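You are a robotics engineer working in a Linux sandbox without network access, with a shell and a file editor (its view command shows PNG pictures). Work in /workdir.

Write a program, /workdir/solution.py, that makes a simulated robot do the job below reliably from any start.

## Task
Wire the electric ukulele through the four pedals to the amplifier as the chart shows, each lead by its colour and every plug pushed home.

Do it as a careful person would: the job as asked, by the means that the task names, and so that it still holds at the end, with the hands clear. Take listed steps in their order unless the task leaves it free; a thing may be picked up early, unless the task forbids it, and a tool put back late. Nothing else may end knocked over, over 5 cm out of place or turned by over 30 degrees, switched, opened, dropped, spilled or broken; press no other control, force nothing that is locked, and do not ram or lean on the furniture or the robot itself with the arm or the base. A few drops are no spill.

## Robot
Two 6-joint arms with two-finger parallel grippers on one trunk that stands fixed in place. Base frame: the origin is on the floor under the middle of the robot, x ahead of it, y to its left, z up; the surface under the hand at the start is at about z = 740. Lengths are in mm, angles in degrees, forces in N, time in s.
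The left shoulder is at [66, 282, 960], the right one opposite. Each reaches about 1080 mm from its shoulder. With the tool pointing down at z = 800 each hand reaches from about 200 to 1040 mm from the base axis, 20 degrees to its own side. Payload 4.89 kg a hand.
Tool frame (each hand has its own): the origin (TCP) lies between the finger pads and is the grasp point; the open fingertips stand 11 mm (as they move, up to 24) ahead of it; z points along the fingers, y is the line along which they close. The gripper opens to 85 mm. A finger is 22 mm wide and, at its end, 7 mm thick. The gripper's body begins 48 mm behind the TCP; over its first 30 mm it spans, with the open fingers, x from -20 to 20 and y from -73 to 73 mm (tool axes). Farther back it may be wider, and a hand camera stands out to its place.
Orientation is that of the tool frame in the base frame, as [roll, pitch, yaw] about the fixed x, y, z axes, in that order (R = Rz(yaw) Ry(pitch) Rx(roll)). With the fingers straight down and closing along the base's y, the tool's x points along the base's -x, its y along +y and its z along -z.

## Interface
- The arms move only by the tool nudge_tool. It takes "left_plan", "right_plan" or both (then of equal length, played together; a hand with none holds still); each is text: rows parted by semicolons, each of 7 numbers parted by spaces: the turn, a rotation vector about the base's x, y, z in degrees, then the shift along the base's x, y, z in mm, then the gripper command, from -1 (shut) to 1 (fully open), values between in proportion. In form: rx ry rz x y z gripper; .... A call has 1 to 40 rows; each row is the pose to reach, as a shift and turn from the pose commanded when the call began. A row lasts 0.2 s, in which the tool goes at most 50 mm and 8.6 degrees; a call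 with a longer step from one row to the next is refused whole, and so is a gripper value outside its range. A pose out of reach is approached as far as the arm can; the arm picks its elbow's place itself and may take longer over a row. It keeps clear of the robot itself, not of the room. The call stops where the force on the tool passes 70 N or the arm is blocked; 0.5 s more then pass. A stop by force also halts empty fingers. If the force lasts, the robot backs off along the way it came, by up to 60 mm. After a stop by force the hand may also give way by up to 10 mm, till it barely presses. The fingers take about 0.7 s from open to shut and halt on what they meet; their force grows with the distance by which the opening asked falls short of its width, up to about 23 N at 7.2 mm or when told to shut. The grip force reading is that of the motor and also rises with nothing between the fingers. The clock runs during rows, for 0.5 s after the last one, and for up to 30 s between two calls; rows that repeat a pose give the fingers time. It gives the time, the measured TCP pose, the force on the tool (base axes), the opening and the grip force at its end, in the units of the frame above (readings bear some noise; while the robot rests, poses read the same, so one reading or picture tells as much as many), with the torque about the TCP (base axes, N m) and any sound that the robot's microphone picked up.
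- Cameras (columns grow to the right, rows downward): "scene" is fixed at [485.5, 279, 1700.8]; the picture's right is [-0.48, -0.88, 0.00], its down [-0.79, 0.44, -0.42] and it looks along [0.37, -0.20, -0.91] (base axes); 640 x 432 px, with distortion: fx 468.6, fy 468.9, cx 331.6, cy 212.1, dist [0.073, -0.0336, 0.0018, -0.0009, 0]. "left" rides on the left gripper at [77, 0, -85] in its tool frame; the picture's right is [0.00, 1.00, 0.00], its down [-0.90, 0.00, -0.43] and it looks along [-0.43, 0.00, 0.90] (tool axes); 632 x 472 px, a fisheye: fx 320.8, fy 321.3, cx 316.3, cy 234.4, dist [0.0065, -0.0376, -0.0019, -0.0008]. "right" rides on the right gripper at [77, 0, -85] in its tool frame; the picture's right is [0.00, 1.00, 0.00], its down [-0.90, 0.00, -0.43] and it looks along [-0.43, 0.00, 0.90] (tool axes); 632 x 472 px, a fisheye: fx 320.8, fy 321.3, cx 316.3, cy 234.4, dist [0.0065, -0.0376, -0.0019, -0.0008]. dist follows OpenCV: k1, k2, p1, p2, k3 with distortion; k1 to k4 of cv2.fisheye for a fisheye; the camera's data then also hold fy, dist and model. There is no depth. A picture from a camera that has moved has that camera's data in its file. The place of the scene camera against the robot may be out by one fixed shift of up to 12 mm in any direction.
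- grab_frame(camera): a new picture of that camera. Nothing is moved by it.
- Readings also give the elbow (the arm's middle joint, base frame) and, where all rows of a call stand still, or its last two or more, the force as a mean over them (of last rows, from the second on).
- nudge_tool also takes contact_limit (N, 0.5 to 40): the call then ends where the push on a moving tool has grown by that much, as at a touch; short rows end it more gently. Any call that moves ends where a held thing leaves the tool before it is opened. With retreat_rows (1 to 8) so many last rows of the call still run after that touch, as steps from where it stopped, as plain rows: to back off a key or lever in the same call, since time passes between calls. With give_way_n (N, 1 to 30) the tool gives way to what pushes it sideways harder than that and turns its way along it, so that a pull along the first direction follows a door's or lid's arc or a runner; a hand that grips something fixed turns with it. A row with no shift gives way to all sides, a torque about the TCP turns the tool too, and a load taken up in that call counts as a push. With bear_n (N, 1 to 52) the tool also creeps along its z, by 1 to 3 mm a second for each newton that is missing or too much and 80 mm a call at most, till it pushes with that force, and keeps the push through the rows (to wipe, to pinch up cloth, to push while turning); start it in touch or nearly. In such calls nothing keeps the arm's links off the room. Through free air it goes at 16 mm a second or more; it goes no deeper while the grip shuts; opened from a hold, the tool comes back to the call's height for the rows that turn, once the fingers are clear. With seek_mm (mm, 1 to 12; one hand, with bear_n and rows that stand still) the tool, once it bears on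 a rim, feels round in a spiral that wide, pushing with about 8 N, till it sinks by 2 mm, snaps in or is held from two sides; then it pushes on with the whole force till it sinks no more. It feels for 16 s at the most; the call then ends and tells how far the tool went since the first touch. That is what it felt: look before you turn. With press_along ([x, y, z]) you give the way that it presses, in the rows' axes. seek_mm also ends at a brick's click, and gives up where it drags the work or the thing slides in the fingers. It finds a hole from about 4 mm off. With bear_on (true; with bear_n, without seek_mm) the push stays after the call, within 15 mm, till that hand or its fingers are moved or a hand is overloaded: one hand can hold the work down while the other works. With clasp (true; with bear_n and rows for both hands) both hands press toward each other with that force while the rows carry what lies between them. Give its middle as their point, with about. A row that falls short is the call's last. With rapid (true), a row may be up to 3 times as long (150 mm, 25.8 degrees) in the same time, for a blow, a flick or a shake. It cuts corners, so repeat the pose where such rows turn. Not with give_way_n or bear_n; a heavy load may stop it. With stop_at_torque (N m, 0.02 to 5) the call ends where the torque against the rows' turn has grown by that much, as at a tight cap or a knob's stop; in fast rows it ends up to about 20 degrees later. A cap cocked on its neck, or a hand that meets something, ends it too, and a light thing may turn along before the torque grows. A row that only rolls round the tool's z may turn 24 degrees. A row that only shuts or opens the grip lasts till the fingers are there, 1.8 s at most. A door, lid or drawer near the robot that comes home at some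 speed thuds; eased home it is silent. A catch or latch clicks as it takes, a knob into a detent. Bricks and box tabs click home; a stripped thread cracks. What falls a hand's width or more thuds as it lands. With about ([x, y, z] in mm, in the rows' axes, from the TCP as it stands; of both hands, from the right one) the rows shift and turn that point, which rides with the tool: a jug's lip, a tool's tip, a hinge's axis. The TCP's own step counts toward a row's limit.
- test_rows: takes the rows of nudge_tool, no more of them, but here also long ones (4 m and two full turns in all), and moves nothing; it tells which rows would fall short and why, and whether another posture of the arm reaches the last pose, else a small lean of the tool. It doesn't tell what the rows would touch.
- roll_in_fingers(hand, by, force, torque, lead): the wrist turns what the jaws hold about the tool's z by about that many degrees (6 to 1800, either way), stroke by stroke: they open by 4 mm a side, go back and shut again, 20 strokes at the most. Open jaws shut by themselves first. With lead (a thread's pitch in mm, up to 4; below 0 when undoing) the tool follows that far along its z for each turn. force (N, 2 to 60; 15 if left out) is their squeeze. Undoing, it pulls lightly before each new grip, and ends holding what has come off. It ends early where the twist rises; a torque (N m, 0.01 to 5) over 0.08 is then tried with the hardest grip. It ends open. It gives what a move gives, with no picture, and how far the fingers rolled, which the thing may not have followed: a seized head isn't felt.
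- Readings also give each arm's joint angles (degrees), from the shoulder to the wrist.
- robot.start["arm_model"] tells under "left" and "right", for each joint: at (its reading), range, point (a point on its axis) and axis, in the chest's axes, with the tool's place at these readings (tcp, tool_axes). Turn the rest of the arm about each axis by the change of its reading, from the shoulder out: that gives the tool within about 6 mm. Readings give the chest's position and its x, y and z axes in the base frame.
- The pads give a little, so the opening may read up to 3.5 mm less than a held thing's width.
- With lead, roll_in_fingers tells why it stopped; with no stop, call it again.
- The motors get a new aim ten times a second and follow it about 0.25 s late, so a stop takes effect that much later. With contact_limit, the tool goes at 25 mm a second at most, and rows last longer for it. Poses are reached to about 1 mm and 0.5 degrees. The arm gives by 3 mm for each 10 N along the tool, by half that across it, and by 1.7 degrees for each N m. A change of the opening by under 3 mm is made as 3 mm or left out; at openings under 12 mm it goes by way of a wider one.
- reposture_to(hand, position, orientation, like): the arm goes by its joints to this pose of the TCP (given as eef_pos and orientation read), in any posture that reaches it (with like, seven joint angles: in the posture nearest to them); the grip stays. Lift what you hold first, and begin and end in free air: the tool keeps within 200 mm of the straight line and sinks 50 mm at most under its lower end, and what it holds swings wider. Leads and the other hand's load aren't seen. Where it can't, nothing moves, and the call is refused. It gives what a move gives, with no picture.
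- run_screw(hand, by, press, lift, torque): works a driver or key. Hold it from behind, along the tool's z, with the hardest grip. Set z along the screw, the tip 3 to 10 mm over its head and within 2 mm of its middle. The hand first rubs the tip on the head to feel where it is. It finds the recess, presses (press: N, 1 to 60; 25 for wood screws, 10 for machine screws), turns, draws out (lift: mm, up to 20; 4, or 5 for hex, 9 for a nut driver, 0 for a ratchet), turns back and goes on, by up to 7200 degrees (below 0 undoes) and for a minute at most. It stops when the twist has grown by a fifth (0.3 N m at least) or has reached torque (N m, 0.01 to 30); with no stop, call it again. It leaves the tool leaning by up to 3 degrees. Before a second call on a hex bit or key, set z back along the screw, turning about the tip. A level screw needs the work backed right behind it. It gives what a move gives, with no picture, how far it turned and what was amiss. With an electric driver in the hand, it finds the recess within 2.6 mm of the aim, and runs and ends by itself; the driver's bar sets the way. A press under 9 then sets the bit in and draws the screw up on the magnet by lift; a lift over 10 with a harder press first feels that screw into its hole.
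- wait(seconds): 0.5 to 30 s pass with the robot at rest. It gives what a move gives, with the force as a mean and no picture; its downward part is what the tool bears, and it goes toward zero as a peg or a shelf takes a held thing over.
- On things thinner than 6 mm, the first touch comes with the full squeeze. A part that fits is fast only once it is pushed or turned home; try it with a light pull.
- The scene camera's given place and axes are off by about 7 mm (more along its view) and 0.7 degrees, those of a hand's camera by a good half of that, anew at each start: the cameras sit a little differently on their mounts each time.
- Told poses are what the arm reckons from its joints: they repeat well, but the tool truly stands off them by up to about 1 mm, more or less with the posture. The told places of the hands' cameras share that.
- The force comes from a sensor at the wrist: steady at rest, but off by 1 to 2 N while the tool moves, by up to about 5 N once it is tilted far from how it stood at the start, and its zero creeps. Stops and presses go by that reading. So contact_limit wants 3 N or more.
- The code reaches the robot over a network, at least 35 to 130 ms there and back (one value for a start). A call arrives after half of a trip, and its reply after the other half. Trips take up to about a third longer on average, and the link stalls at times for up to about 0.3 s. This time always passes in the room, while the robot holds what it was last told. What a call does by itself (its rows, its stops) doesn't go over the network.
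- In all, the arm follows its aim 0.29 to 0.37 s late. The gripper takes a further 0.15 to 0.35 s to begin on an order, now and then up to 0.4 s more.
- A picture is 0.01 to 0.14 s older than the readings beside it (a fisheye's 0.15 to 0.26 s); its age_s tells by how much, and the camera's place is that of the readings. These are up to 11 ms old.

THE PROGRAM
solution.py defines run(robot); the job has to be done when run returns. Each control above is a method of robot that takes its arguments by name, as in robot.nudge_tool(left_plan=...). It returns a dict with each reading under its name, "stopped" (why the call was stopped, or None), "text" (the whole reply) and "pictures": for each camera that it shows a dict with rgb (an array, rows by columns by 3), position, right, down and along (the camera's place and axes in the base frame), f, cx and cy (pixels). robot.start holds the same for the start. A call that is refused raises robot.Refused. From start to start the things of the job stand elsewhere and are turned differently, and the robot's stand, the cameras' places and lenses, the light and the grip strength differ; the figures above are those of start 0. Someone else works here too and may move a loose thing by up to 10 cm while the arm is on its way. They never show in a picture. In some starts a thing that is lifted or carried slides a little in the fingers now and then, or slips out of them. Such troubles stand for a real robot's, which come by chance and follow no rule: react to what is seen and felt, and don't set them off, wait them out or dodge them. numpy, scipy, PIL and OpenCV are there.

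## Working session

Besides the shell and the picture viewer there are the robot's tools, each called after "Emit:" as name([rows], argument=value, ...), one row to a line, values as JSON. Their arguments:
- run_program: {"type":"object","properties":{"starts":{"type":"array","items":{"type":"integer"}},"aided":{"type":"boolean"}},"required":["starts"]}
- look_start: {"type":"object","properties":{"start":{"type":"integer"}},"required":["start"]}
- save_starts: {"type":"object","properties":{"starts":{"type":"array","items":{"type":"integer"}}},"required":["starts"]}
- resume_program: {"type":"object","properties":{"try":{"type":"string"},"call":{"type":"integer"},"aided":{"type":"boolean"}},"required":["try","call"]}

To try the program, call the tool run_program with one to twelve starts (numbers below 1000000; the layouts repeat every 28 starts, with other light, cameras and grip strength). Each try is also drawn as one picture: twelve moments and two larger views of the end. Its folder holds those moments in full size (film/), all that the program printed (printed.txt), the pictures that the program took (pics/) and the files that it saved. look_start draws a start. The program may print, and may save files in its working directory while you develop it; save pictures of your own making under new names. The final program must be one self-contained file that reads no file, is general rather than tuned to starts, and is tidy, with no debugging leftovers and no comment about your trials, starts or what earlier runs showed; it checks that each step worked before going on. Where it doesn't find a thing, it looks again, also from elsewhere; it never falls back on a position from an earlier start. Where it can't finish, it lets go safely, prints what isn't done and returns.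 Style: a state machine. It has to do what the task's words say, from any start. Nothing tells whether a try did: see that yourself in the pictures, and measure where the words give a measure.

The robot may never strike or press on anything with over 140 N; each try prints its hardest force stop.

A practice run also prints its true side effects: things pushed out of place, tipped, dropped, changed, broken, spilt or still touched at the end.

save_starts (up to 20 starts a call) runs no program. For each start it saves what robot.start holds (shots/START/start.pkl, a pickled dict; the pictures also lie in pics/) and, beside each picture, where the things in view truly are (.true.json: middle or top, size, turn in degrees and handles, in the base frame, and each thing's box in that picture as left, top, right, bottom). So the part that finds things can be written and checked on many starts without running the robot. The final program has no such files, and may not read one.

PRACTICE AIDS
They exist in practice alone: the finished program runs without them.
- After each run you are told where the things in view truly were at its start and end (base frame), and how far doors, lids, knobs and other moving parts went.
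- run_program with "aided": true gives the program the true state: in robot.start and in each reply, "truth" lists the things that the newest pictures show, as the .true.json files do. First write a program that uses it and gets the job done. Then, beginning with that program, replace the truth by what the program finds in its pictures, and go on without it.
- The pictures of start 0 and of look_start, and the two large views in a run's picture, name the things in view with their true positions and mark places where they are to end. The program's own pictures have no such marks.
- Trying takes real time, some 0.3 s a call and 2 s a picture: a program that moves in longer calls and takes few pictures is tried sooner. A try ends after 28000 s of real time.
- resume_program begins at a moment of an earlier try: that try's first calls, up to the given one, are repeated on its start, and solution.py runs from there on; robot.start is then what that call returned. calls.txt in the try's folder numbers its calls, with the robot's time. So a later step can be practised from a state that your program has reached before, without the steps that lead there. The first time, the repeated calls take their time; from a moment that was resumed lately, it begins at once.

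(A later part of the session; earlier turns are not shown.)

```bash
cd /workdir; sed -n 500,660p src/60_job.py; cat src/20_rig.py
```

```text
        rig, snaps = self.rig, self.rig.snaps
        for offset in (0, 6, -6):
            start = self.over(hand, socket, 5, azimuth).shifted(offset * heading(azimuth))
            rig.reach(hand, start, pace=5, guard=8)
            rig.stay(hand, 4, bear_n=24, seek_mm=4, press_along=[0, 0, -1])
            dbg('PUSHED', self.lead.colour, hand, azimuth, offset, 'depth', self.depth(hand, socket).round(1), rig.reading.get("heard"), rig.force(hand), [v for k, v in rig.reading.items() if 'first touch' in k])
            if rig.snaps > snaps or self.depth(hand, socket) > 7:
                rig.ease(hand)
                return rig.snaps > snaps
            rig.line(hand, start.shifted(12 * Z), pace=5)
            if not self.holds(hand, 2 * BARREL_RADIUS):
                break
        self.ready[hand] = False
        raise Setback(f"the {self.lead.colour} plug does not find its socket")

    def grasp_standing(self, hand, plug, azimuth):
        """Takes a square hold of a plug that stands in a socket."""
        self.rig.grip(hand, NARROW)
        self.rig.reach(hand, holding(GRASP, plug, azimuth), pace=5, guard=12)
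        self.close_on(hand, plug)
        self.ready[hand] = True

    def press_home(self, hand, socket, azimuth, depth):
        """Takes a new hold of a plug that is part of the way in and pushes; tells whether it has snapped home."""
        rig, snaps = self.rig, self.rig.snaps
        for _ in range(4):
            depth = min(depth, PIN_LENGTH)
            self.grasp_standing(hand, socket.plug(depth), azimuth)
            rig.line(hand, rig.aim[hand].shifted((depth - PIN_LENGTH - 16) * Z), pace=1.5, guard=28)
            rig.ease(hand)
            before, depth = depth, self.depth(hand, socket)
            dbg('PRESSED', np.round(before, 1), depth.round(1), rig.snaps > snaps, rig.force(hand))
            if rig.snaps > snaps or before > PIN_LENGTH - 6 and depth - before < 2:
                break
        return rig.snaps > snaps

    def withdraw(self, hand, socket):
        """Leaves a plug in its socket, and notes the room that it and its cable take."""
        plan, key = self.plan, (self.lead.colour, hand)
        socket.filled = True
        self.let_go(hand, NARROW)
        plan.solid[key] = Box.standing(socket.point, 0, (14, 14, 42), socket.point[2])
        plan.travel(hand, HOME[hand])
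        plan.cables[key] = Box.standing(socket.point - SIDE[hand] * 20 * Y, 0, (30, 60, 75), socket.point[2])

    def insert(self):
        """Pushes one plug home; a pedal's socket comes before that of a device that stands loose.

        A plug that a cable keeps from its seat is drawn out for a new try, unless a loose device would come with it.
        """
        sockets = self.lead.sockets
        hand = min((hand for hand in HANDS if not sockets[hand].filled), key=lambda hand: sockets[hand].device in LOOSE)
        socket = sockets[hand]
        if socket.device in LOOSE:
            self.relocate(hand, socket)
        azimuth = self.approach_azimuth(hand, socket)
        bring = self.bring_pair if self.held[OTHER[hand]] else self.bring_last
        views = [bring(hand, socket, azimuth), self.rig.look(hand)]
        if not self.holds(hand, 2 * BARREL_RADIUS):
            raise Setback(f"the {self.lead.colour} plug has slipped in the {hand} hand")
        self.held[hand] = find_held(views, self.lead.colour, self.held[hand])
        marks = socket_marks(views[-1], socket.point, 6)
        dbg('marks', [((mark - socket.point).round(1), round(score, 2)) for mark, score in marks])
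        if marks and marks[0][1] > 0.7:
            socket.point = marks[0][0]
        elif socket.device in LOOSE and not marks:
            raise Setback(f"the socket for the {self.lead.colour} plug is no longer where it was")
        socket.home = (self.enter(hand, socket, azimuth)
                       or self.press_home(hand, socket, azimuth, self.depth(hand, socket)))
        if not socket.home and socket.device not in LOOSE and socket.refusals < TRIES_IN_A_ROW:
            socket.refusals += 1
            self.rig.line(hand, self.rig.aim[hand].shifted((PIN_LENGTH + 15) * Z), pace=3)
            raise Setback(f"something keeps the {self.lead.colour} plug from going home")
        self.withdraw(hand, socket)
        return self.decide

    def approach_standing(self, hand, socket):
        """Brings an empty hand up to the plug in a socket; gives the side from which it comes."""
        for boxes in (self.plan.solid, self.plan.cables):
            boxes.pop((self.lead.colour, hand), None)
        self.plan.travel(OTHER[hand], WITHDRAWN[OTHER[hand]])
        self.rig.grip(hand, NARROW)
        azimuth = self.approach_azimuth(hand, socket)
        near = holding(GRASP, socket.plug(), azimuth).backed(50)
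        self.plan.travel(hand, near.shifted([-30, 0, 90]))
        self.rig.line(hand, near, pace=15)
        return azimuth

    def unplug(self):
        """Pulls out a plug whose mate has got away, so that the lead can hang from it again."""
        hand = "left" if self.lead.sockets["left"].filled else "right"
        socket = self.lead.sockets[hand]
        self.put_down()
        azimuth = self.approach_standing(hand, socket)
        socket.filled = False
        self.grasp_standing(hand, socket.plug(), azimuth)
        stopped = self.rig.line(hand, self.rig.aim[hand].shifted(40 * Z), pace=3)
        dbg('PULLED', stopped, self.rig.opening(hand), self.rig.force(hand))
        if stopped or not self.holds(hand, 2 * BARREL_RADIUS):
            self.withdraw(hand, socket)
            raise Setback(f"the {self.lead.colour} plug does not come out")
        return self.decide

    # -- ending

    def inspect(self):
        """Looks over all plugs from the front; one that has come out or stands proud is seen to."""
        views = []
        points = sorted((socket.point for lead in self.leads for socket in lead.sockets.values()), key=lambda p: -p[1])
        for hand, row in zip(HANDS, (points, points[::-1])):
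            self.make_room(hand)
            self.rig.grip(hand, FULL_OPENING)
            views += self.views_from(hand, [facing(np.mean(row[i:i + 3], axis=0), leaning(azimuth, 30), 300)
                                            for i in (0, 3) for azimuth in (180, SIDE[hand] * 145)])
        for lead in self.leads:
            for socket in lead.sockets.values():
                socket.proud = stand_out(views, lead.colour, socket.plug(), socket.point) if socket.filled else 0.0
                if socket.proud > PIN_LENGTH:
                    self.lead, socket.filled = lead, False
                    return self.decide
        return self.reseat if self.doubtful() else self.finish

    def doubtful(self):
        return [(lead, hand, socket) for lead in self.leads for hand, socket in lead.sockets.items()
                if socket.filled and not socket.reseated and (socket.proud > 1.2 or not socket.home)]

    def reseat(self):
        """Pushes once more on each plug that has not snapped in or seems to stand proud."""
        for lead, hand, socket in self.doubtful():
            self.lead, socket.reseated = lead, True
            azimuth = self.approach_standing(hand, socket)
            with suppress(Setback):
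                socket.home |= self.press_home(hand, socket, azimuth, PIN_LENGTH - socket.proud)
            self.withdraw(hand, socket)
        return self.inspect

    def finish(self):
        """Empties and clears the hands, and tells what is not done."""
        with suppress(Exception):
            self.put_down()
        for hand in HANDS:
            with suppress(Exception):
                self.rig.grip(hand, FULL_OPENING)
                self.plan.travel(hand, HOME[hand])
        undone = [lead.colour for lead in self.leads
                  if not lead.wired or any(not socket.home or socket.proud > 3 for socket in lead.sockets.values())]
        if not self.leads:
            print("Not done: the devices and the chart were not made out, so nothing is wired.")
        elif undone:
            print("Not done: these leads are not home at both ends:", ", ".join(undone))
        else:
            print("All leads are wired.")
        return None


def run(robot):
    Job(robot).run()


# ----------------------------------------------------------------------------------------- cameras

SIGHT_RADIUS, FINGERS_ROW = 230, 35  # pixels from a picture's middle: to its edge, and down to the fingers


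class View:
    """One picture of a hand camera, with that camera's mounting error taken out."""

    def __init__(self, picture, hand, tool, opening, mount, gain):
        self.hand, self.tool, self.opening = hand, tool, opening
        left, _, right = np.linalg.svd(np.array([picture["right"], picture["down"], picture["along"]], float).T)
        self.told = Pose(np.array(picture["position"], float), left @ right)
        self.focal = np.array([picture["f"], picture.get("fy", picture["f"])])
        self.centre = np.array([picture["cx"], picture["cy"]])
        self.dist = np.array(picture["dist"], float)
        self.raw = np.asarray(picture["rgb"])
        self.remount(mount)
        self.rebalance(gain)

    def remount(self, mount):
        twist = Rotation.from_rotvec(mount[3:], degrees=True).as_matrix()
        self.eye = Pose(self.told.out(mount[:3]), self.told.R @ twist)

    def rebalance(self, gain):
        self.gain, self.rgb = gain, (self.raw * gain).astype(np.float32)

    def table_gain(self, middle):
        """The gain of each colour that makes the table round a point read 100, if enough of it is in sight."""
        points = patch(np.r_[middle[:2], TABLE_Z], 110, 5)
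        offsets = self.project(points) - self.centre
        table = self.sample(self.raw, points)[(norm(offsets) < SIGHT_RADIUS) & (offsets[..., 1] < FINGERS_ROW)]
        return 100 / np.maximum(np.median(table, axis=0), 10) if len(table) > 200 else self.gain

    def in_tool_frame(self):
        view = copy.copy(self)
        view.eye = Pose(self.tool.into(self.eye.p), self.tool.R.T @ self.eye.R)
        return view

    def project(self, points):
        local = self.eye.into(points)
        radius = norm(local[..., :2]) + 1e-9
        angle = np.minimum(np.arctan2(radius, local[..., 2]), 1.4)
        bent = angle * (1 + sum(k * angle ** (2 * i + 2) for i, k in enumerate(self.dist)))
        return self.centre + self.focal * local[..., :2] * (bent / radius)[..., None]

    def sample(self, image, points):
        """Values of an image of this view's size at a two-dimensional array of points."""
        pixels = self.project(points).astype(np.float32)
        return cv2.remap(image, pixels[..., 0], pixels[..., 1], cv2.INTER_LINEAR)


# ------------------------------------------------------------------------------------------ motion

STIFFNESS = 3.0  # N for each mm that a tool is held back


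class Rig:
    """The two arms: their readings, their commanded poses and the calls that move them."""

    def __init__(self, robot):
        self.robot = robot
        self.reading = robot.start
        self.arms = {hand: Arm(robot.start, hand) for hand in HANDS}
        self.aim = {hand: self.measured(hand) for hand in HANDS}
        self.asked = {hand: min(self.opening(hand), FULL_OPENING) for hand in HANDS}
        self.mount = {hand: np.zeros(6) for hand in HANDS}
        self.gain = {hand: np.ones(3) for hand in HANDS}
        self.snaps = 0  # how many have been heard

    def measured(self, hand):
        frame = Rotation.from_euler("xyz", self.reading[hand + "_orientation"], degrees=True).as_matrix()
        return Pose(np.array(self.reading[hand + "_eef_pos"], float), frame)

    def opening(self, hand):
        return self.reading[hand + "_opening"]

    def force(self, hand):
        return np.array(self.reading[hand + "_contact_force"], float)

    def look(self, hand):
        picture = self.robot.grab_frame(camera=hand)["pictures"][hand]
        return View(picture, hand, self.measured(hand), self.opening(hand), self.mount[hand], self.gain[hand])

    def call(self, rows, **options):
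        """Plays each hand's poses as the rows of one call; tells why it was stopped, or None."""
        for hand, poses in rows.items():
            start = self.aim[hand]
            turns = Rotation.from_matrix(poses.R @ start.R.T).as_rotvec(degrees=True)
            grips = np.full((len(turns), 1), 2 * self.asked[hand] / FULL_OPENING - 1)
            table = np.hstack([turns, poses.p - start.p, grips])
            options[hand + "_plan"] = "; ".join(" ".join(f"{v:.3f}" for v in row) for row in table)
        self.reading = self.robot.nudge_tool(**options)
        self.snaps += "snap" in str(self.reading.get("heard"))
        stopped = self.reading["stopped"]
        for hand, poses in rows.items():
            self.aim[hand] = self.measured(hand) if stopped else poses[-1]
        return stopped

    def stay(self, hand, count, **options):
        return self.call({hand: Pose.stack([self.aim[hand]] * count)}, **options)

    def wait(self, seconds):
        self.reading = self.robot.wait(seconds=seconds)

    def grip(self, hand, opening):
        if abs(opening - self.asked[hand]) > 1:
            self.asked[hand] = opening
            self.stay(hand, 4)

    def follow(self, paths, pace=40.0, guard=None):
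        """Follows finely sampled paths in step, at pace mm a row; with guard it ends at a push of that many N."""
        ways = {hand: Pose.joined([Pose.stack([self.aim[hand]]), path]) for hand, path in paths.items()}
        steps = np.max([np.maximum(norm(np.diff(way.p, axis=0)) / pace, turn_between(way.R[1:], way.R[:-1]) / 7.5)
                        for way in ways.values()], axis=0)
        rows, load = [], 0.0
        for i, step in enumerate(steps):
            if load + step > 1 and i:
                rows.append(i)
                load = 0.0
            load += step
        rows += [len(steps)] * 3
        options = {"contact_limit": guard} if guard else {}
        while rows:
            turned = np.any([turn_between(way.R[rows], self.aim[hand].R) > 150 for hand, way in ways.items()], axis=0)
            count = min(40, np.argmax(turned) if turned.any() else len(rows))
            stopped = self.call({hand: way[rows[:count]] for hand, way in ways.items()}, **options)
            if stopped:
                return stopped
            rows = rows[count:]
        self.aim.update({hand: self.measured(hand) for hand in paths})
        return None

    def line(self, hand, goal, pace=30.0, guard=None):
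        return self.follow({hand: straight([self.aim[hand]], [goal], min(pace, 8.0))[0]}, pace, guard)

    def reach(self, hand, goal, pace, guard=None):
        """Goes straight to a pose, and then makes up for what is missing."""
        stopped = self.line(hand, goal, pace, guard)
        if not stopped and norm(self.aim[hand].p - goal.p) > 0.8:
            return self.line(hand, goal, pace, guard)
        return stopped

    def ease(self, hand):
        """Takes the push off a hand that bears down."""
        push = self.force(hand)[2]
        if push > 6:
            self.line(hand, self.aim[hand].shifted(push / STIFFNESS * Z), pace=3)
```

```bash
cd /workdir; cat src/40_plugs.py; cat dev/hooks.py dev/stub.py dev/inject3.py dev/mk.sh dev/sv.py dev/views.py
```

```text
# ------------------------------------------------------------------------------------------- plugs

BARREL_RADIUS, BARREL_HALF, PIN_RADIUS, PIN_LENGTH, BOOT_LENGTH = 7.0, 14.0, 3.0, 30.0, 10.0


@dataclass
class Plug:
    """The middle of a plug's barrel and the direction of its pin."""
    centre: np.ndarray
    axis: np.ndarray

    @property
    def tip(self):
        return self.centre + (BARREL_HALF + PIN_LENGTH) * self.axis

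    def out_of(self, pose):
        return Plug(pose.out(self.centre), pose.R @ self.axis)

    def into(self, pose):
        return Plug(pose.into(self.centre), self.axis @ pose.R)


def holding(held, plug, azimuth):
    """The tool pose that puts a held plug (tool frame) where plug is, with the wrist toward an azimuth."""
    R = frame_along(plug.axis, heading(azimuth)) @ frame_along(held.axis, -Z).T
    return Pose(plug.centre - R @ held.centre, R)


def outline_model():
    """Rows of a plug's outline: along, across, depth seen from behind and from the front, normal, weight."""
    rows = []
    for side in (-1, 1):
        rows += [(along, side * BARREL_RADIUS, 0, 0, 0, side, 1.0) for along in np.linspace(-12, 12, 9)]
        rows += [(along, side * PIN_RADIUS, 0, 0, 0, side, 0.7) for along in np.linspace(21, 40, 6)]
        rows += [(along, side * across, 0, 0, 0, side, 1.0) for along, across in ((-18, 3.6), (-20, 3.3), (-22, 3.0))]
        for across in (1.5, 3.5, 5.0):
            depth = np.sqrt(6.7 ** 2 - across ** 2)
            rows.append((BARREL_HALF, side * across, -depth, depth, 1, 0, 1.5))
        rows += [(-BARREL_HALF, side * 5.2, 4.2, -4.2, -1, 0, 1.5), (-BARREL_HALF, side * 1.5, -3.7, -6.5, -1, 0, 1.5)]
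    rows += [(-BARREL_HALF - BOOT_LENGTH, 0, -2, -2.5, -1, 0, 1.0), (BARREL_HALF + PIN_LENGTH, 0, 0, 0, 1, 0, 1.0)]
    return np.array(rows)


OUTLINE = outline_model()
PLUG_BALLS = np.array([(-19, 4), (-9, 7), (0, 7), (9, 7), (19, 3), (26, 3), (33, 3), (40, 3)])  # along, radius
BARREL_SPOTS = grid([-7, 0, 7], [-3.5, 0, 3.5], [0]).reshape(-1, 3)
BOOT_SPOTS = np.array([(-17, 0, 0), (-19, -1.5, 0), (-19, 1.5, 0), (-21, 0, 0)], float)
FLANK_SPOTS = np.vstack([grid([-8, 0, 8], [-12, 12], [0]), grid([24, 31, 38], [-6.5, 6.5], [0])]).reshape(-1, 3)
COARSE = (2.0, 2.0, 2.0, 1.5, 1.5, 1.0, 1.0)
FINE = (0.7, 0.7, 0.5, 0.5, 0.35, 0.35, 0.25, 0.25)


def close_to(plug, leeway):
    """A cost for fits that stray from a plug; it decides only what the pictures leave open."""
    def cost(centres, axes):
        return (norm(centres - plug.centre) ** 2 + norm(30 * (axes - plug.axis)) ** 2) / (10 * leeway) ** 2

    return cost


class PlugFit:
    """Fits the outline of a plug of one colour to several pictures."""

    def __init__(self, views, colour, shaded=True):
        self.views, self.layers = views, []
        for view in views:
            rgb = cv2.GaussianBlur(view.rgb, (0, 0), 0.7)
            paint = tint(rgb * (2 if shaded else 1), colour).astype(np.float32)
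            self.layers.append((np.sqrt(rgb + 10), paint, ramp(rgb.max(axis=-1), 85, 40)))

    def evidence(self, centres, axes, spread):
        """For each view and guessed plug: outline sharp, barrel painted, boot dark, surroundings painted too."""
        found = []
        for view, (shade, paint, boot) in zip(self.views, self.layers):
            ray = centres - view.eye.p
            across = unit(np.cross(axes, ray))
            basis = np.stack([axes, across, np.cross(across, axes)], -2)
            slant = dot(axes, unit(ray))[:, None]
            depth = np.where(slant > 0, OUTLINE[:, 2], OUTLINE[:, 3])
            edge = centres[:, None] + OUTLINE[:, :2] @ basis[:, :2] + depth[..., None] * basis[:, 2:]
            step = OUTLINE[:, 4:6] @ basis[:, :2] * np.maximum(spread, norm(ray) / view.focal[0])[:, None, None]
            jump = norm(view.sample(shade, edge + step) - view.sample(shade, edge - step))
            sharp = (jump / (jump + 2.5)) @ OUTLINE[:, 6] / OUTLINE[:, 6].sum()
            barrel, heel, flank = (centres[:, None] + spots @ basis
                                   for spots in (BARREL_SPOTS, BOOT_SPOTS, FLANK_SPOTS))
            heel += (6 * np.minimum(slant, 0) * axes)[:, None]  # from the pin's side the barrel hides part of the boot
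            mottled = norm(np.diff(view.sample(shade, barrel).reshape(-1, 3, 3, 3), axis=1)).mean(axis=(1, 2))
            found.append((sharp, view.sample(paint, barrel).mean(axis=1) * ramp(mottled, 4, 1.5),
                          view.sample(boot, heel).mean(axis=1), view.sample(paint, flank).mean(axis=1)))
        return np.array(found)

    def score(self, centres, axes, spread):
        sharp, painted, dark, _ = self.evidence(centres, axes, spread).mean(axis=0)
        return sharp + (0.4 * painted + 0.3 * dark) * min(spread, 1)

    def refine(self, plug, spreads, cost=lambda centres, axes: 0):
        """Climbs to the best fit nearby, with an ever narrower look at the outline."""
        random = np.random.default_rng(0)
        centre, axis = plug.centre, plug.axis
        for spread in spreads:
            centres = centre + random.normal(size=(160, 3)) * spread
            axes = unit(axis + random.normal(size=(160, 3)) * spread / 20)
            best = np.argsort(cost(centres, axes) - self.score(centres, axes, spread))[:12]
            centre, axis = centres[best].mean(axis=0), unit(axes[best].mean(axis=0))
        return Plug(centre, axis)

    def quality(self, plug):
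        """The kinds of evidence for one plug, as means over the views."""
        return self.evidence(plug.centre[None], plug.axis[None], 0.8).mean(axis=0)[:, 0]

    def candidates(self, centres, axes, cost):
        """Fits that start from the best of the guessed plugs, apart or opposed, each with its quality."""
        scores = np.concatenate([self.score(centres[i:i + 2000], axes[i:i + 2000], 2.0)
                                 for i in range(0, len(centres), 2000)] or [[]])
        fits = []
        while len(fits) < 12 and (scores > 0.5).any():
            i = scores.argmax()
            plug = self.refine(Plug(centres[i], axes[i]), COARSE + FINE, cost)
            fits.append((plug, self.quality(plug)))
            scores[(norm(centres - centres[i]) < 11) & (axes @ axes[i] > 0)] = 0
        return sorted(fits, key=lambda fit: -fit[1] @ [1, 0.3, 0.2, 0])


def find_lying(view, colour, middle, reach, hidden):
    """The plugs of a colour that lie on the table within reach of a middle, the clearest first."""
    level = TABLE_Z + BARREL_RADIUS
    points = patch(np.r_[middle[:2], level], reach, 2.5)
    paint = cv2.blur(tint(view.sample(view.rgb, points), colour), (3, 3))
    lumps = paint - cv2.morphologyEx(paint, cv2.MORPH_OPEN, np.ones((15, 15)))
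    seeds = points[(lumps > 0.3) & (lumps > 0.8 * maximum_filter(lumps, 7))]
    seeds = seeds[~hidden(view.eye.p, seeds)]
    directions = np.array([heading(angle) for angle in range(0, 360, 12)])

    def cost(centres, axes):
        return (np.maximum(level - centres[:, 2], 0) + np.abs(centres[:, 2] - level) / 10) / 30 + axes[:, 2] ** 2 / 2

    plugs = []
    guesses = np.repeat(seeds, len(directions), 0), np.tile(directions, (len(seeds), 1))
    for plug, (sharp, painted, dark, spilled) in PlugFit([view], colour, shaded=False).candidates(*guesses, cost):
        apart = all(norm(plug.centre - other.centre) > 12 for other in plugs)
        dbg_fit(plug, (sharp, painted, dark, spilled))
        if sharp > 0.33 and painted > 0.5 and dark > 0.2 and spilled < 0.3 and apart:
            plugs.append(plug)
    return plugs[:2]


def room_among(plugs, spot, axis, opening):
    """The gap between lying plugs and the space in which open fingers come down on a spot and close."""
    jaws = Box(Pose(spot, turn(Z, angle_of(axis[1], axis[0]))), np.array([FINGER_HALF_WIDTH, opening / 2 + 7, 30]))
    along, radii = PLUG_BALLS.T
    gaps = [(jaws.distance(plug.centre + along[:, None] * plug.axis) - radii).min() for plug in plugs]
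    return min(gaps, default=np.inf)


def clutter(view, plug, along, aside, opening):
    """How much of the table is covered where open fingers would come down and close on a lying plug."""
    own = BARREL_RADIUS if along < BARREL_HALF else PIN_RADIUS
    across = aside + np.arange(-opening / 2 - 9, opening / 2 + 10)
    spots = grid(along + np.linspace(-13, 13, 14), across[np.abs(across) > own + 2], [0])[:, :, 0]
    rgb = view.sample(view.rgb, plug.centre + spots @ np.array([plug.axis, np.cross(Z, plug.axis), Z]))
    return np.mean((np.ptp(rgb, axis=-1) > 28) | (rgb.min(axis=-1) > 130) | (rgb.max(axis=-1) < 45))


def find_hanging(views, colour, around):
    """The plug that hangs, pin down, somewhere around a point."""
    fit = PlugFit(views, colour)
    span = np.arange(-100, 100, 2.5)
    points = around + grid(span, span, np.arange(-40, 110, 2.5)).reshape(len(span) ** 2, -1, 3)
    dark = np.min([view.sample(cv2.blur(boot, (3, 3)), points) for view, (*_, boot) in zip(views, fit.layers)], axis=0)
    boots = points[(dark > 0.5) & (dark >= maximum_filter(dark, 3) - 0.2)]
    tilts = unit([-Z] + [tilt * heading(angle) - Z for tilt in (0.17, 0.36) for angle in range(0, 360, 40)])
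    axes = np.tile(tilts, (len(boots), 1))
    centres = np.repeat(boots, len(tilts), 0) + (BARREL_HALF + BOOT_LENGTH / 2) * axes
    for view, (_, paint, _) in zip(views, fit.layers):
        pixels = np.clip(view.project(centres)[:, ::-1].astype(int), 0, np.array(paint.shape) - 1)
        painted = paint[tuple(pixels.T)] > 0.2
        centres, axes = centres[painted], axes[painted]
    for plug, (sharp, painted, dark, _) in fit.candidates(centres, axes, lambda centres, axes: (1 + axes[:, 2]) / 4):
        dbg_fit(plug, (sharp, painted, dark, _))
        if len(views) > 1 and sharp > 0.3 and painted > 0.4 and dark > 0.4:
            return plug
    raise Setback(f"the hanging {colour} plug is not seen")


def find_held(views, colour, held):
    """The plug between the fingers, in the tool frame: as it was held, unless it has clearly slid or turned."""
    fit = PlugFit([view.in_tool_frame() for view in views], colour)
    shifts = grid(np.arange(-12, 13, 2), [0], np.arange(-12, 13, 2)).reshape(-1, 3)
    turned = [turn(Y, angle) @ held.axis for angle in range(-30, 31, 5)]
    centres, axes = np.tile(held.centre + shifts, (len(turned), 1)), np.repeat(turned, len(shifts), 0)
    cost = close_to(held, 6.0)
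    i = np.argmax(fit.score(centres, axes, 1.5) - cost(centres, axes))
    plug = fit.refine(Plug(centres[i], axes[i]), COARSE[3:] + FINE, cost)
    sharp, sharp_before = fit.quality(plug)[0], fit.quality(fit.refine(held, FINE, close_to(held, 0.7)))[0]
    dbg('hold', (plug.centre - held.centre).round(1), (plug.tip - held.tip).round(1), round(sharp, 2), round(sharp_before, 2))
    return plug if sharp > max(0.45, sharp_before + 0.025) else held


def stand_out(views, colour, seated, point):
    """How far the plug in the socket at a point is seen to stand above its seat; infinite for a bare hole."""
    views = [view for view in views
             if norm(view.project(seated.centre) - view.centre) < SIGHT_RADIUS and norm(view.eye.p - point) < 380]
    if not views:
        return 0.0
    heights = np.arange(-4, PIN_LENGTH, 0.5)
    scores = PlugFit(views, colour).score(seated.centre + heights[:, None] * Z, np.tile(-Z, (len(heights), 1)), 0.8)
    bare = any(score > 0.7 for view in views for _, score in socket_marks(view, point, 3))
    dbg('stand_out', colour, heights[scores.argmax()], scores.max().round(2), bare)
    if scores.max() > 0.7:
        return heights[scores.argmax()]
    return np.inf if bare else 0.0


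def stirred(before, after):
    """Whether anything has moved between two pictures from the same place."""
    change = cv2.blur(after.rgb / after.rgb.mean() - before.rgb / before.rgb.mean(), (5, 5))
    return (np.abs(change).max(axis=-1) > 0.2).sum() > 25
import pickle, time, os, traceback, builtins
DEV = dict(calls=0, views=[], state='', t0=time.time())
def dbg(*a):
    with open('log.txt', 'a') as f: builtins.print(*a, file=f)
def dbg_fit(*a): pass
def print(*a, **k):
    dbg(f"!! [{DEV['calls']}]", *a); builtins.print(f"[{DEV['calls']}]", *a, flush=True)
class Counted:
    def __init__(s, r): s._r = r; s.start = r.start; s.Refused = r.Refused
    def __getattr__(s, n):
        f = getattr(s._r, n)
        def g(**k):
            DEV['calls'] += 1
            r = f(**k); DEV['last'] = r
            if r.get('time') is not None: DEV['time'] = r['time']
            if (r.get('stopped') or r.get('heard')) and 'seek_mm' not in k: dbg(f"   [{DEV['calls']}] {r.get('heard','')} {r.get('stopped')}"[:200])
            return r
        return g
_look = Rig.look
def look(self, hand):
    v = _look(self, hand); v.truth = DEV['last'].get('truth')
    d = {k: x for k, x in vars(v).items() if k != 'rgb'}; d.update({k: (d[k].p, d[k].R) for k in ('tool', 'told', 'eye')})
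    job = DEV['job']
    d.update(state=DEV['state'], call=DEV['calls'], gain=self.gain[hand], colour=job.lead and job.lead.colour,
             held={h: p and (p.centre, p.axis) for h, p in job.held.items()}, other=(lambda P: (P.p, P.R))(self.measured(OTHER[hand])))
    os.makedirs('v', exist_ok=True); pickle.dump(d, open(f"v/{DEV['calls']:04d}.pkl", 'wb'))
    return v
Rig.look = look
class _P(pickle.Pickler):
    def persistent_id(s, o):
        if isinstance(o, Counted): return 'robot'
        if isinstance(o, type) and o.__name__ in globals() and globals()[o.__name__] is o: return o.__name__
def _save(job, name):
    rd = job.rig.reading; job.rig.reading = {k: v for k, v in rd.items() if k != 'pictures'}
    fl, job.failed = job.failed, None
    os.makedirs('s', exist_ok=True)
    try: _P(open(f"s/{DEV['calls']:04d}_{name}.pkl", 'wb')).dump((job, name, DEV['calls']))
    except Exception as e: dbg('nosave', e)
    job.rig.reading = rd; job.failed = fl
def _wrap(name):
    f = getattr(Job, name)
    def g(self):
        DEV['state'] = name; DEV['job'] = self
        dbg(f"[{DEV['calls']}] t={DEV.get('time',0):.0f} real={time.time()-DEV['t0']:.0f} {name} {self.lead.colour if self.lead else ''}")
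        _save(self, name)
        if 'AT' in globals():
            nxt = AT(self, name)
            if nxt is not None: return nxt or None
        return f(self)
    g.__name__ = name
    setattr(Job, name, g)
for _n in 'survey find pick_up take dangle insert unplug put_off inspect reseat finish'.split(): _wrap(_n)
def run(robot):
    r = Counted(robot)
    if 'RESUME' in globals():
        class U(pickle.Unpickler):
            def persistent_load(s, i): return r if i == 'robot' else globals()[i]
        job, name, DEV['calls'] = U(open(RESUME, 'rb')).load()
        job.rig.reading = robot.start; DEV['job'] = job
        if 'PATCH' in globals(): PATCH(job)
        first = getattr(job, name); job.survey = lambda: (job.__dict__.pop('survey'), first)[1]
    else: job = Job(r)
    DEV['job'] = job
    try: job.run()
    except Exception: print(traceback.format_exc())
    print('END time', DEV.get('time'), 'real', round(time.time() - DEV['t0']))
_find_hanging, _find_lying = find_hanging, find_lying
def true_plugs(view, colour):
    return [t for t in view.truth or [] if t['name'] == colour + ' plug']
def find_hanging(views, colour, near):
    ts = [t for t in true_plugs(views[-1], colour) if t['centre'][2] < 1200]
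    try: p = _find_hanging(views, colour, near)
    except Setback:
        dbg('   hanging MISSED', len(views), ts and (ts[0]['centre'], ts[0]['tilt'])); raise
    if ts: dbg('   true hanging', (ts[0]['centre'], ts[0]['tilt']), 'err', np.round(p.centre + 10 * p.axis - ts[0]['centre'], 1))
    return p
def find_lying(view, colour, middle, reach, hidden):
    ps = _find_lying(view, colour, middle, reach, hidden)
    ts = [np.array(t['centre']) for t in true_plugs(view, colour)]
    if reach != 60: dbg('   lying err', [round(float(min([norm(p.centre + 10 * p.axis - t) for t in ts] or [-1])), 1) for p in ps], 'true', [t.tolist() for t in ts])
    return ps
SEEN = {}; RND = []
def AT(job, name):
    if not job.lead: return
    rig = job.rig
    if not RND:
        RND.append(np.random.default_rng(int(abs(rig.robot.start['left_eef_pos'][0] * 10 + rig.robot.start['right_eef_pos'][1] * 1000)))); r = RND[0]
        RND.append(dict(zip(LEAD_COLOURS, r.permutation([1, 2, 1, 2, 0]))))
    c = job.lead.colour; k = (c, name); SEEN[k] = n = SEEN.get(k, 0) + 1
    if name == 'take' and n == RND[1][c]:
        h = [h for h in HANDS if job.held[h]][0]
        dbg('INJECT slip', c, h, name, rig.aim[h].p.round()); rig.grip(h, 24); rig.wait(1); rig.grip(h, 0)
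        return job.decide
#!/bin/bash
# mk.sh [extra.py...] : concatenates src and extras into solution.py; without extras the dbg lines are stripped
cd /workdir
python3 - "$@" <<'PY'
import sys,glob,re
parts=[open(f).read().strip('\n') for f in sorted(glob.glob('src/*.py'))+sys.argv[1:]]
s='\n\n\n'.join(parts)+'\n'
if len(sys.argv)==1: s=re.sub(r'(?m)^ *dbg\w*\(.*\n','',s)
open('solution.py','w').write(s)
PY
python3 -m py_compile solution.py
import sys
from views import *
a=sys.argv
V=runviews(a[1],int(a[2]),int(a[3])); print([v.call for v in V])
show(V,cols=int(a[4]) if len(a)>4 else 4,scale=float(a[5]) if len(a)>5 else 0.75,crop=tuple(map(int,a[6].split(','))) if len(a)>6 else None)
import pickle,glob,numpy as np,cv2
src=''.join(open(f).read()+'\n\n' for f in sorted(glob.glob('/workdir/src/*.py')))
exec(compile(src,'sol','exec'),globals())
FITS=[]
DBG=[]
def dbg(*a): DBG.append(a)
def dbg_fit(*a): FITS.append(a)
def mkview(d):
    v=View.__new__(View); v.__dict__.update(d)
    for k in('tool','told','eye'): setattr(v,k,Pose(*d[k]))
    v.rebalance(np.ones(3)); return v
def loadviews(f):
    D=pickle.load(open(f,'rb')); return [mkview(d) for d in D['views']],D['truth']
def bgr(a): return np.ascontiguousarray(np.clip(a,0,255).astype(np.uint8)[:,:,::-1])
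from mont import mont
def top(v,x0,x1,y0,y1,z,k,img=None):
    xs=np.arange(x1,x0,-1/k); ys=np.arange(y1,y0,-1/k)
    P=np.stack(np.broadcast_arrays(xs[:,None],ys[None,:],z),-1)
    return v.sample(v.rgb if img is None else img,P)
SETS=[f'../runs/009_start{s}/views.pkl' for s in (28,34,39,43)]+[f'../runs/011_start{s}/views.pkl' for s in (10,12,13,26)]
def balanced(f):
    V,T=loadviews(f); g={}
    for h,i in (('left',2),('right',12)):
        t=top(V[i],770,950,-300 if h=='right' else -100,300 if h=='left' else 100,740,0.5,V[i].raw).reshape(-1,3)
        g[h]=100/np.median(t,axis=0)
    for v in V: v.rebalance(g[v.hand])
    return V,T
class FakeRig: pass
def calibrated(f,verbose=False,use=None):
    V,T=balanced(f); pts={}
    for c in PEDALS:
        a,b=find_pedal([V[2],V[12]],c); pts[c,0]=a; pts[c,1]=b
    S=[]
    for i,v in enumerate(V):
        if use and i not in use: continue
        for k,p in pts.items():
            d=v.eye.p-p; 
            if norm(d)>380 or unit(d)[2]<0.55: continue
            m=[x for x in socket_marks(v,p,10) if face_tint(v,x[0],k[0])>0.3]
            if m: S.append((v,k,v.project(m[0][0])))
    rig=FakeRig(); P,res=adjust_cameras(rig,S,pts),0
    for v in V: v.remount(rig.mount[v.hand])
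    if verbose:
        e=np.array([v.project(P[k])-px for v,k,px in S])
        print(f,len(S),'res',round(res,2),'rms',np.sqrt((e**2).mean()).round(2),'max',np.abs(e).max().round(1)); print('  ',{h:m.round(2).tolist() for h,m in rig.mount.items()}); print('  ',np.array(list(P.values())).round(1).tolist())
    return V,T,P,rig
def cal(f):
    V,T=balanced(f); m,P=pickle.load(open('/tmp/cal.pkl','rb'))[f]
    for v in V: v.remount(m[v.hand])
    return V,T,P
def tri(obs):
    A=np.zeros((3,3));b=np.zeros(3)
    for c,uv in obs:
        d=c.ray(uv); Q=np.eye(3)-np.outer(d,d); A+=Q;b+=Q@c.eye.p
    p=np.linalg.solve(A,b); return p,[np.round(c.project(p)-uv,1).tolist() for c,uv in obs]
def loadv(f):
    d=pickle.load(open(f,'rb')); v=mkview(d); v.rebalance(d['gain']); return v
def runviews(run,lo=0,hi=9999):
    import os
    return [loadv(f) for f in sorted(glob.glob(f'/workdir/runs/{run}/v/*.pkl')) if lo<=int(os.path.basename(f)[:4])<=hi]
def show(V,out='/tmp/a.png',cols=3,scale=1.0,crop=None):
    ims=[]
    for v in V:
        im=bgr(v.rgb*1.15)
        if crop: im=np.ascontiguousarray(im[crop[1]:crop[3],crop[0]:crop[2]])
        cv2.putText(im,f'{v.call} {v.hand[0]} {v.state}',(4,16),0,0.55,(0,255,255),1); ims.append(im)
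    mont(ims,out,cols,scale)
class _U(pickle.Unpickler):
    def persistent_load(s,i): return None if i=='robot' else globals()[i]
def loadjob(run,call):
    import os
    fs=[f for f in sorted(glob.glob(f'/workdir/runs/{run}/s/*.pkl')) if int(os.path.basename(f)[:4])<=call]
    return _U(open(fs[-1],'rb')).load()[0]
def lying_truth(T,c):
    out=[]
    for t in T:
        if t['name']==c+' plug' and t['centre'][2]<756:
            a=heading(t['yaw']-90); a=a if a[0]<0 else -a; out.append(Plug(np.array(t['centre'])-10*a,a))
    return out
def draw(v,plugs,im=None,k=1):
    im=bgr(v.rgb*1.15) if im is None else im
    for p in plugs:
        a,b,c=[tuple((v.project(x)*k*16).astype(int)) for x in (p.centre-14*p.axis,p.centre+14*p.axis,p.tip)]
        cv2.line(im,a,b,(255,0,255),1,cv2.LINE_AA,4); cv2.line(im,b,c,(0,255,255),1,cv2.LINE_AA,4)
    return im
def _ray(self, pixels):
    flat = (np.asarray(pixels, float) - self.centre) / self.focal
    bent = angle = norm(flat)
    for _ in range(12):
        angle = np.minimum(bent / (1 + sum(k * angle ** (2 * i + 2) for i, k in enumerate(self.dist))), 1.4)
    return np.concatenate([unit(flat) * np.sin(angle)[..., None], np.cos(angle)[..., None]], -1) @ self.eye.R.T
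View.ray=_ray
```

```bash
cd /workdir; dev/mk.sh; md5sum solution.py; awk 'length>120' solution.py | wc -l; grep -n "dbg" solution.py | head; grep -n "" runs/033_start520/log.txt | sed -n 1,140p | cut -c1-220
```

```text
d7ad1e13f44b31e413f0db2cb6ff004d  solution.py
0
1:[0] t=0 real=0 survey 
2:calibration 72 0.28 [-0.3  5.8 -3.2  0.2  0.4 -0.2  1.5  1.1 -8.8 -0.1  0.4  0.4]
3:labels white [[np.float64(13.0), np.float64(13.0), np.float64(13.0), np.float64(34.0)], [np.float64(27.5), np.float64(27.5), np.float64(28.0), np.float64(28.0), np.float64(27.5), np.float64(28.5), np.float64(28.5), np.
4:labels purple [[np.float64(13.5), np.float64(13.5), np.float64(13.5), np.float64(13.5), np.float64(13.5), np.float64(13.5), np.float64(13.5), np.float64(13.0), np.float64(13.5), np.float64(13.5)], [np.float64(28.0), np
5:labels orange [[np.float64(13.0), np.float64(13.0), np.float64(12.5), np.float64(13.0), np.float64(13.5), np.float64(13.0), np.float64(13.0), np.float64(13.0), np.float64(12.5), np.float64(13.0), np.float64(13.5), np.f
6:labels teal [[np.float64(13.0), np.float64(13.0), np.float64(13.5), np.float64(13.5), np.float64(13.0), np.float64(13.0), np.float64(13.5), np.float64(13.5), np.float64(24.0), np.float64(14.0)], [np.float64(28.0), np.f
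7:   lying err [1.6, 470.6] true [[819.0, -169.0, 747.0], [833.0, -217.0, 747.0]]
8:   lying err [1.3, 1.1] true [[819.0, -169.0, 747.0], [833.0, -217.0, 747.0]]
9:   lying err [0.9, 1.3] true [[884.0, 136.0, 747.0], [880.0, 87.0, 747.0]]
10:   lying err [1.6, 2.3] true [[884.0, 136.0, 747.0], [880.0, 87.0, 747.0]]
11:   lying err [] true [[881.0, -264.0, 747.0], [880.0, -314.0, 747.0]]
12:   lying err [1.1, 1.1] true [[881.0, -264.0, 747.0], [880.0, -314.0, 747.0]]
13:   lying err [1.6, 1.5] true [[816.0, 34.0, 747.0], [829.0, -14.0, 747.0]]
14:   lying err [1.8, 1.9] true [[816.0, 34.0, 747.0], [829.0, -14.0, 747.0]]
15:   lying err [] true [[825.0, -70.0, 747.0], [838.0, -118.0, 747.0]]
16:   lying err [1.0, 0.8] true [[825.0, -70.0, 747.0], [838.0, -118.0, 747.0]]
17:[39] t=64 real=71 find white
18:   lying err [2.0, 1.0] true [[825.0, -70.0, 747.0], [838.0, -118.0, 747.0]]
19:pinch right 22.3 [ 846.3 -116.1  748.1] 14.0 [ 0.   0.  18.5]
20:pinch right 22.3 [ 846.3 -116.1  748.1] 14.0 [ 0.   0.  18.5]
21:[42] t=75 real=82 pick_up white
22:   lying err [1.9, 1.8] true [[825.0, -70.0, 747.0], [838.0, -118.0, 747.0]]
23:pinch right 22.3 [ 846.1 -116.3  747.4] 14.0 [ 0.   0.  18.5]
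24:closed right 14.4 [ 0.5  0.1 17.6] [1.    0.005 0.028]
25:[52] t=127 real=142 take white
26:   true hanging ([839.0, 5.0, 964.0], 2) err [-0.8 -0.  -2.4]
27:azimuth 140 24
28:moved [-0.3  0.2  0. ] [837.8   5.1 971.7] [ 0.03   0.017 -0.999]
29:closed left 14.4 [ 4.   0.1 15.1] [ 0.645 -0.01   0.764]
30:[64] t=148 real=168 dangle white
31:[68] t=161 real=185 take white
32:INJECT slip white left take [ 858.   -2. 1332.]
33:   [69] thud, thud None
34:LOST left
35:[73] t=174 real=193 find white
36:   lying err [3.9, 0.9] true [[889.0, -18.0, 748.0], [801.0, -31.0, 752.0]]
37:pinch right 20.6 [799.9 -40.1 747.9] 14.0 [ 0.   0.  18.5]
38:pinch right 20.6 [799.9 -40.1 747.9] 14.0 [ 0.   0.  18.5]
39:[78] t=186 real=204 pick_up white
40:   lying err [3.0] true [[889.0, -18.0, 748.0], [801.0, -31.0, 752.0]]
41:pinch right 19.8 [798.2 -40.9 748.8] 14.0 [ 0.   0.  18.5]
42:closed right 14.1 [-0.2 -0.1 18.6] [ 1.    -0.007 -0.03 ]
43:[88] t=238 real=260 take white
44:   true hanging ([844.0, 4.0, 967.0], 5) err [-1.1  0.3 -2.2]
45:azimuth 140 29
46:moved [-0.  -0.5  0.4] [842.4   4.8 975.2] [ 0.044 -0.042 -0.998]
47:closed left 14.1 [ 4.5  0.4 16.7] [ 0.641 -0.008  0.767]
48:[101] t=261 real=289 dangle white
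49:[105] t=274 real=308 take white
50:   true hanging ([819.0, -3.0, 964.0], 3) err [-0.8 -0.6 -0.6]
51:azimuth -140 18
52:moved [-0.   0.1  0. ] [818.5  -3.2 973.4] [-0.036 -0.042 -0.998]
53:closed right 14.4 [ 3.6 -0.1 16. ] [0.639 0.007 0.77 ]
54:[119] t=297 real=337 insert white
55:hold [-1.5 -0.5  1.1] [-0.1 -0.5 -0.1] 0.5 0.5
56:marks [(array([-2.2, -0.4,  0. ]), np.float64(0.9))]
57:PUSHED white left 150 0 depth 32.8 snap [ 4.5 -1.1  3.8] [[0.9, -0.2, -19.3]]
58:[129] t=334 real=386 insert white
59:relocated [ 719.6 -409.7  840. ]
60:hold [-1.6  0.3  2.9] [0.2 0.4 1.3] 0.55 0.55
61:marks [(array([-0.1,  0.1,  0. ]), np.float64(0.87))]
62:PUSHED white right -150 0 depth 31.0 snap [-2.7  0.9  3.3] [[-0.4, -0.4, -18.3]]
63:[140] t=361 real=417 find red
64:   lying err [0.9, 0.8] true [[819.0, -170.0, 747.0], [833.0, -217.0, 747.0]]
65:pinch right 24.3 [ 842.  -213.7  747.1] 14.0 [ 0.   0.  18.5]
66:pinch right 24.3 [ 842.  -213.7  747.1] 14.0 [ 0.   0.  18.5]
67:[143] t=367 real=423 pick_up red
68:   lying err [1.6, 1.5] true [[819.0, -170.0, 747.0], [833.0, -217.0, 747.0]]
69:pinch right 24.3 [ 841.1 -214.3  747.2] 14.0 [ 0.   0.  18.5]
70:closed right 14.1 [ 0.7 -0.1 18.1] [ 1.    -0.    -0.023]
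71:[153] t=420 real=484 take red
72:   true hanging ([837.0, 3.0, 962.0], 2) err [-0.5 -0.1 -1.6]
73:azimuth 140 25
74:moved [-0.  -0.3 -0. ] [836.2   2.6 970.4] [ 0.041  0.005 -0.999]
75:closed left 14.4 [ 3.6  0.3 16.3] [ 0.649 -0.006  0.761]
76:[165] t=440 real=508 dangle red
77:[169] t=453 real=525 take red
78:INJECT slip red left take [ 858.   -2. 1333.]
79:   [170] thud, thud None
80:LOST left
81:[174] t=465 real=532 find red
82:   lying err [1.5, 1.8] true [[958.0, -6.0, 747.0], [806.0, -33.0, 747.0]]
83:pinch right 20.9 [810.8 -42.8 747.2] 14.0 [ 0.   0.  18.5]
84:pinch right 20.9 [810.8 -42.8 747.2] 14.0 [ 0.   0.  18.5]
85:[179] t=477 real=542 pick_up red
86:   lying err [0.8] true [[958.0, -6.0, 747.0], [806.0, -33.0, 747.0]]
87:pinch right 20.8 [811.1 -41.5 747.2] 14.0 [ 0.   0.  18.5]
88:closed right 14.1 [-0.4 -0.1 18.4] [ 0.999 -0.001 -0.044]
89:[188] t=525 real=600 take red
90:   true hanging ([845.0, 4.0, 967.0], 4) err [-0.5 -0.  -2.5]
91:azimuth 140 28
92:moved [ 0.1 -0.7  0.4] [844.6   4.5 974.8] [-0.015 -0.08  -0.997]
93:closed left 14.1 [ 3.4  0.  16.3] [0.654 0.002 0.756]
94:[203] t=551 real=631 dangle red
95:[207] t=563 real=648 take red
96:   true hanging ([822.0, -13.0, 965.0], 15) err [-0.8  0.  -0.1]
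97:azimuth -160 50
98:moved [ 0.1  0.7 -1.2] [822.3  -9.6 973.3] [-0.078 -0.244 -0.967]
99:closed right 14.4 [ 4.4  0.3 16.6] [0.644 0.003 0.765]
100:[218] t=581 real=670 insert red
101:hold [-0.4  0.5  0.5] [ 0.2  0.6 -0. ] 0.56 0.56
102:marks [(array([1.5, 0.6, 0. ]), np.float64(0.98))]
103:PUSHED red right -150 0 depth 32.1 snap [0.2 2.  1.5] [[1.1, 1.1, -19.6]]
104:   [228]  stopped in row 1 (right hand): the force on the tool changed by as much as was asked; the commanded pose now lies on the row's line, as far along as the tool got
105:CAUGHT right [704. 127. 825.] [703. 127. 820.] [ 2.3  4.4 -5.5]
106:   [230]  stopped in row 1 (right hand): the force on the tool changed by as much as was asked; the commanded pose now lies on the row's line, as far along as the tool got
107:CAUGHT right [698. 127. 828.] [694. 128. 822.] [ 4.1  6.1 -7.4]
108:   [232]  stopped in row 1 (right hand): the force on the tool changed by as much as was asked; the commanded pose now lies on the row's line, as far along as the tool got
109:CAUGHT right [704. 126. 829.] [719. 127. 832.] [ 1.   5.8 -5.2]
110:   [234]  stopped in row 2 (right hand): the force on the tool changed by as much as was asked; the commanded pose now lies on the row's line, as far along as the tool got
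111:CAUGHT right [713. 130. 837.] [706. 144. 849.] [ 4.5  0.6 -2.2]
112:   [236]  stopped in row 1 (right hand): the force on the tool changed by as much as was asked; the commanded pose now lies on the row's line, as far along as the tool got
113:CAUGHT right [705. 134. 849.] [702. 130. 843.] [ 2.2  4.1 -3.5]
114:!! [237] insert: the right hand is caught on a cable
115:[237] t=619 real=745 insert red
116:relocated [688.2 246.6 776.5]
117:hold [ 0.1 -0.7 -1.7] [ 3.  -0.4 -4.4] 0.53 0.51
118:marks [(array([-0.1, -0.2,  0. ]), np.float64(0.97))]
119:PUSHED red left 150 0 depth 9.6 None [ 5.3 -0.4  3.8] [[-2.8, -2.0, -10.2]]
120:closed left 14.4 [ 4.2  0.4 16.5] [0.64  0.001 0.768]
121:   [249]  stopped in row 26 (left hand): the force on the tool changed by as much as was asked; the commanded pose now lies on the row's line, as far along as the tool got
122:PRESSED 9.6 32.3 False [ 4.  -1.3  3.9]
123:closed left 14.1 [ 4.3  0.6 16.4] [0.647 0.003 0.763]
124:   [254]  stopped in row 12 (left hand): the force on the tool changed by as much as was asked; the commanded pose now lies on the row's line, as far along as the tool got
125:PRESSED 30.0 32.4 False [ 4.  -2.   2.9]
126:closed left 14.1 [ 3.9 -0.1 16.4] [0.64  0.003 0.768]
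127:   [258]  stopped in row 12 (left hand): the force on the tool changed by as much as was asked; the commanded pose now lies on the row's line, as far along as the tool got
128:PRESSED 30.0 32.0 False [ 3.  -1.6  4.4]
129:[261] t=681 real=857 find blue
130:   [262] rip stopped in row 4 (right hand): the force on the tool passed its limit at 94 N (the readings are from after the stop); the commanded pose is now the measured one
131:!! [262] find: stopped in row 4 (right hand): the force on the tool passed its limit at 94 N (the readings are from after the stop); the commanded pose is now the measured one
132:[262] t=682 real=860 find blue
133:   lying err [1.3, 1.0] true [[815.0, 36.0, 747.0], [820.0, 4.0, 747.0]]
134:pinch left 20.8 [823.7  37.7 747.2] 14.0 [ 0.   0.  18.5]
135:pinch left 20.8 [823.7  37.7 747.2] 14.0 [ 0.   0.  18.5]
136:[266] t=692 real=868 pick_up blue
137:   lying err [1.0, 0.3] true [[815.0, 36.0, 747.0], [820.0, 4.0, 747.0]]
138:pinch left 20.8 [824.4  37.8 747.2] 14.0 [ 0.   0.  18.5]
139:closed left 14.4 [-0.1  0.2 18.4] [ 1.    -0.001  0.003]
140:[276] t=741 real=919 take blue
```

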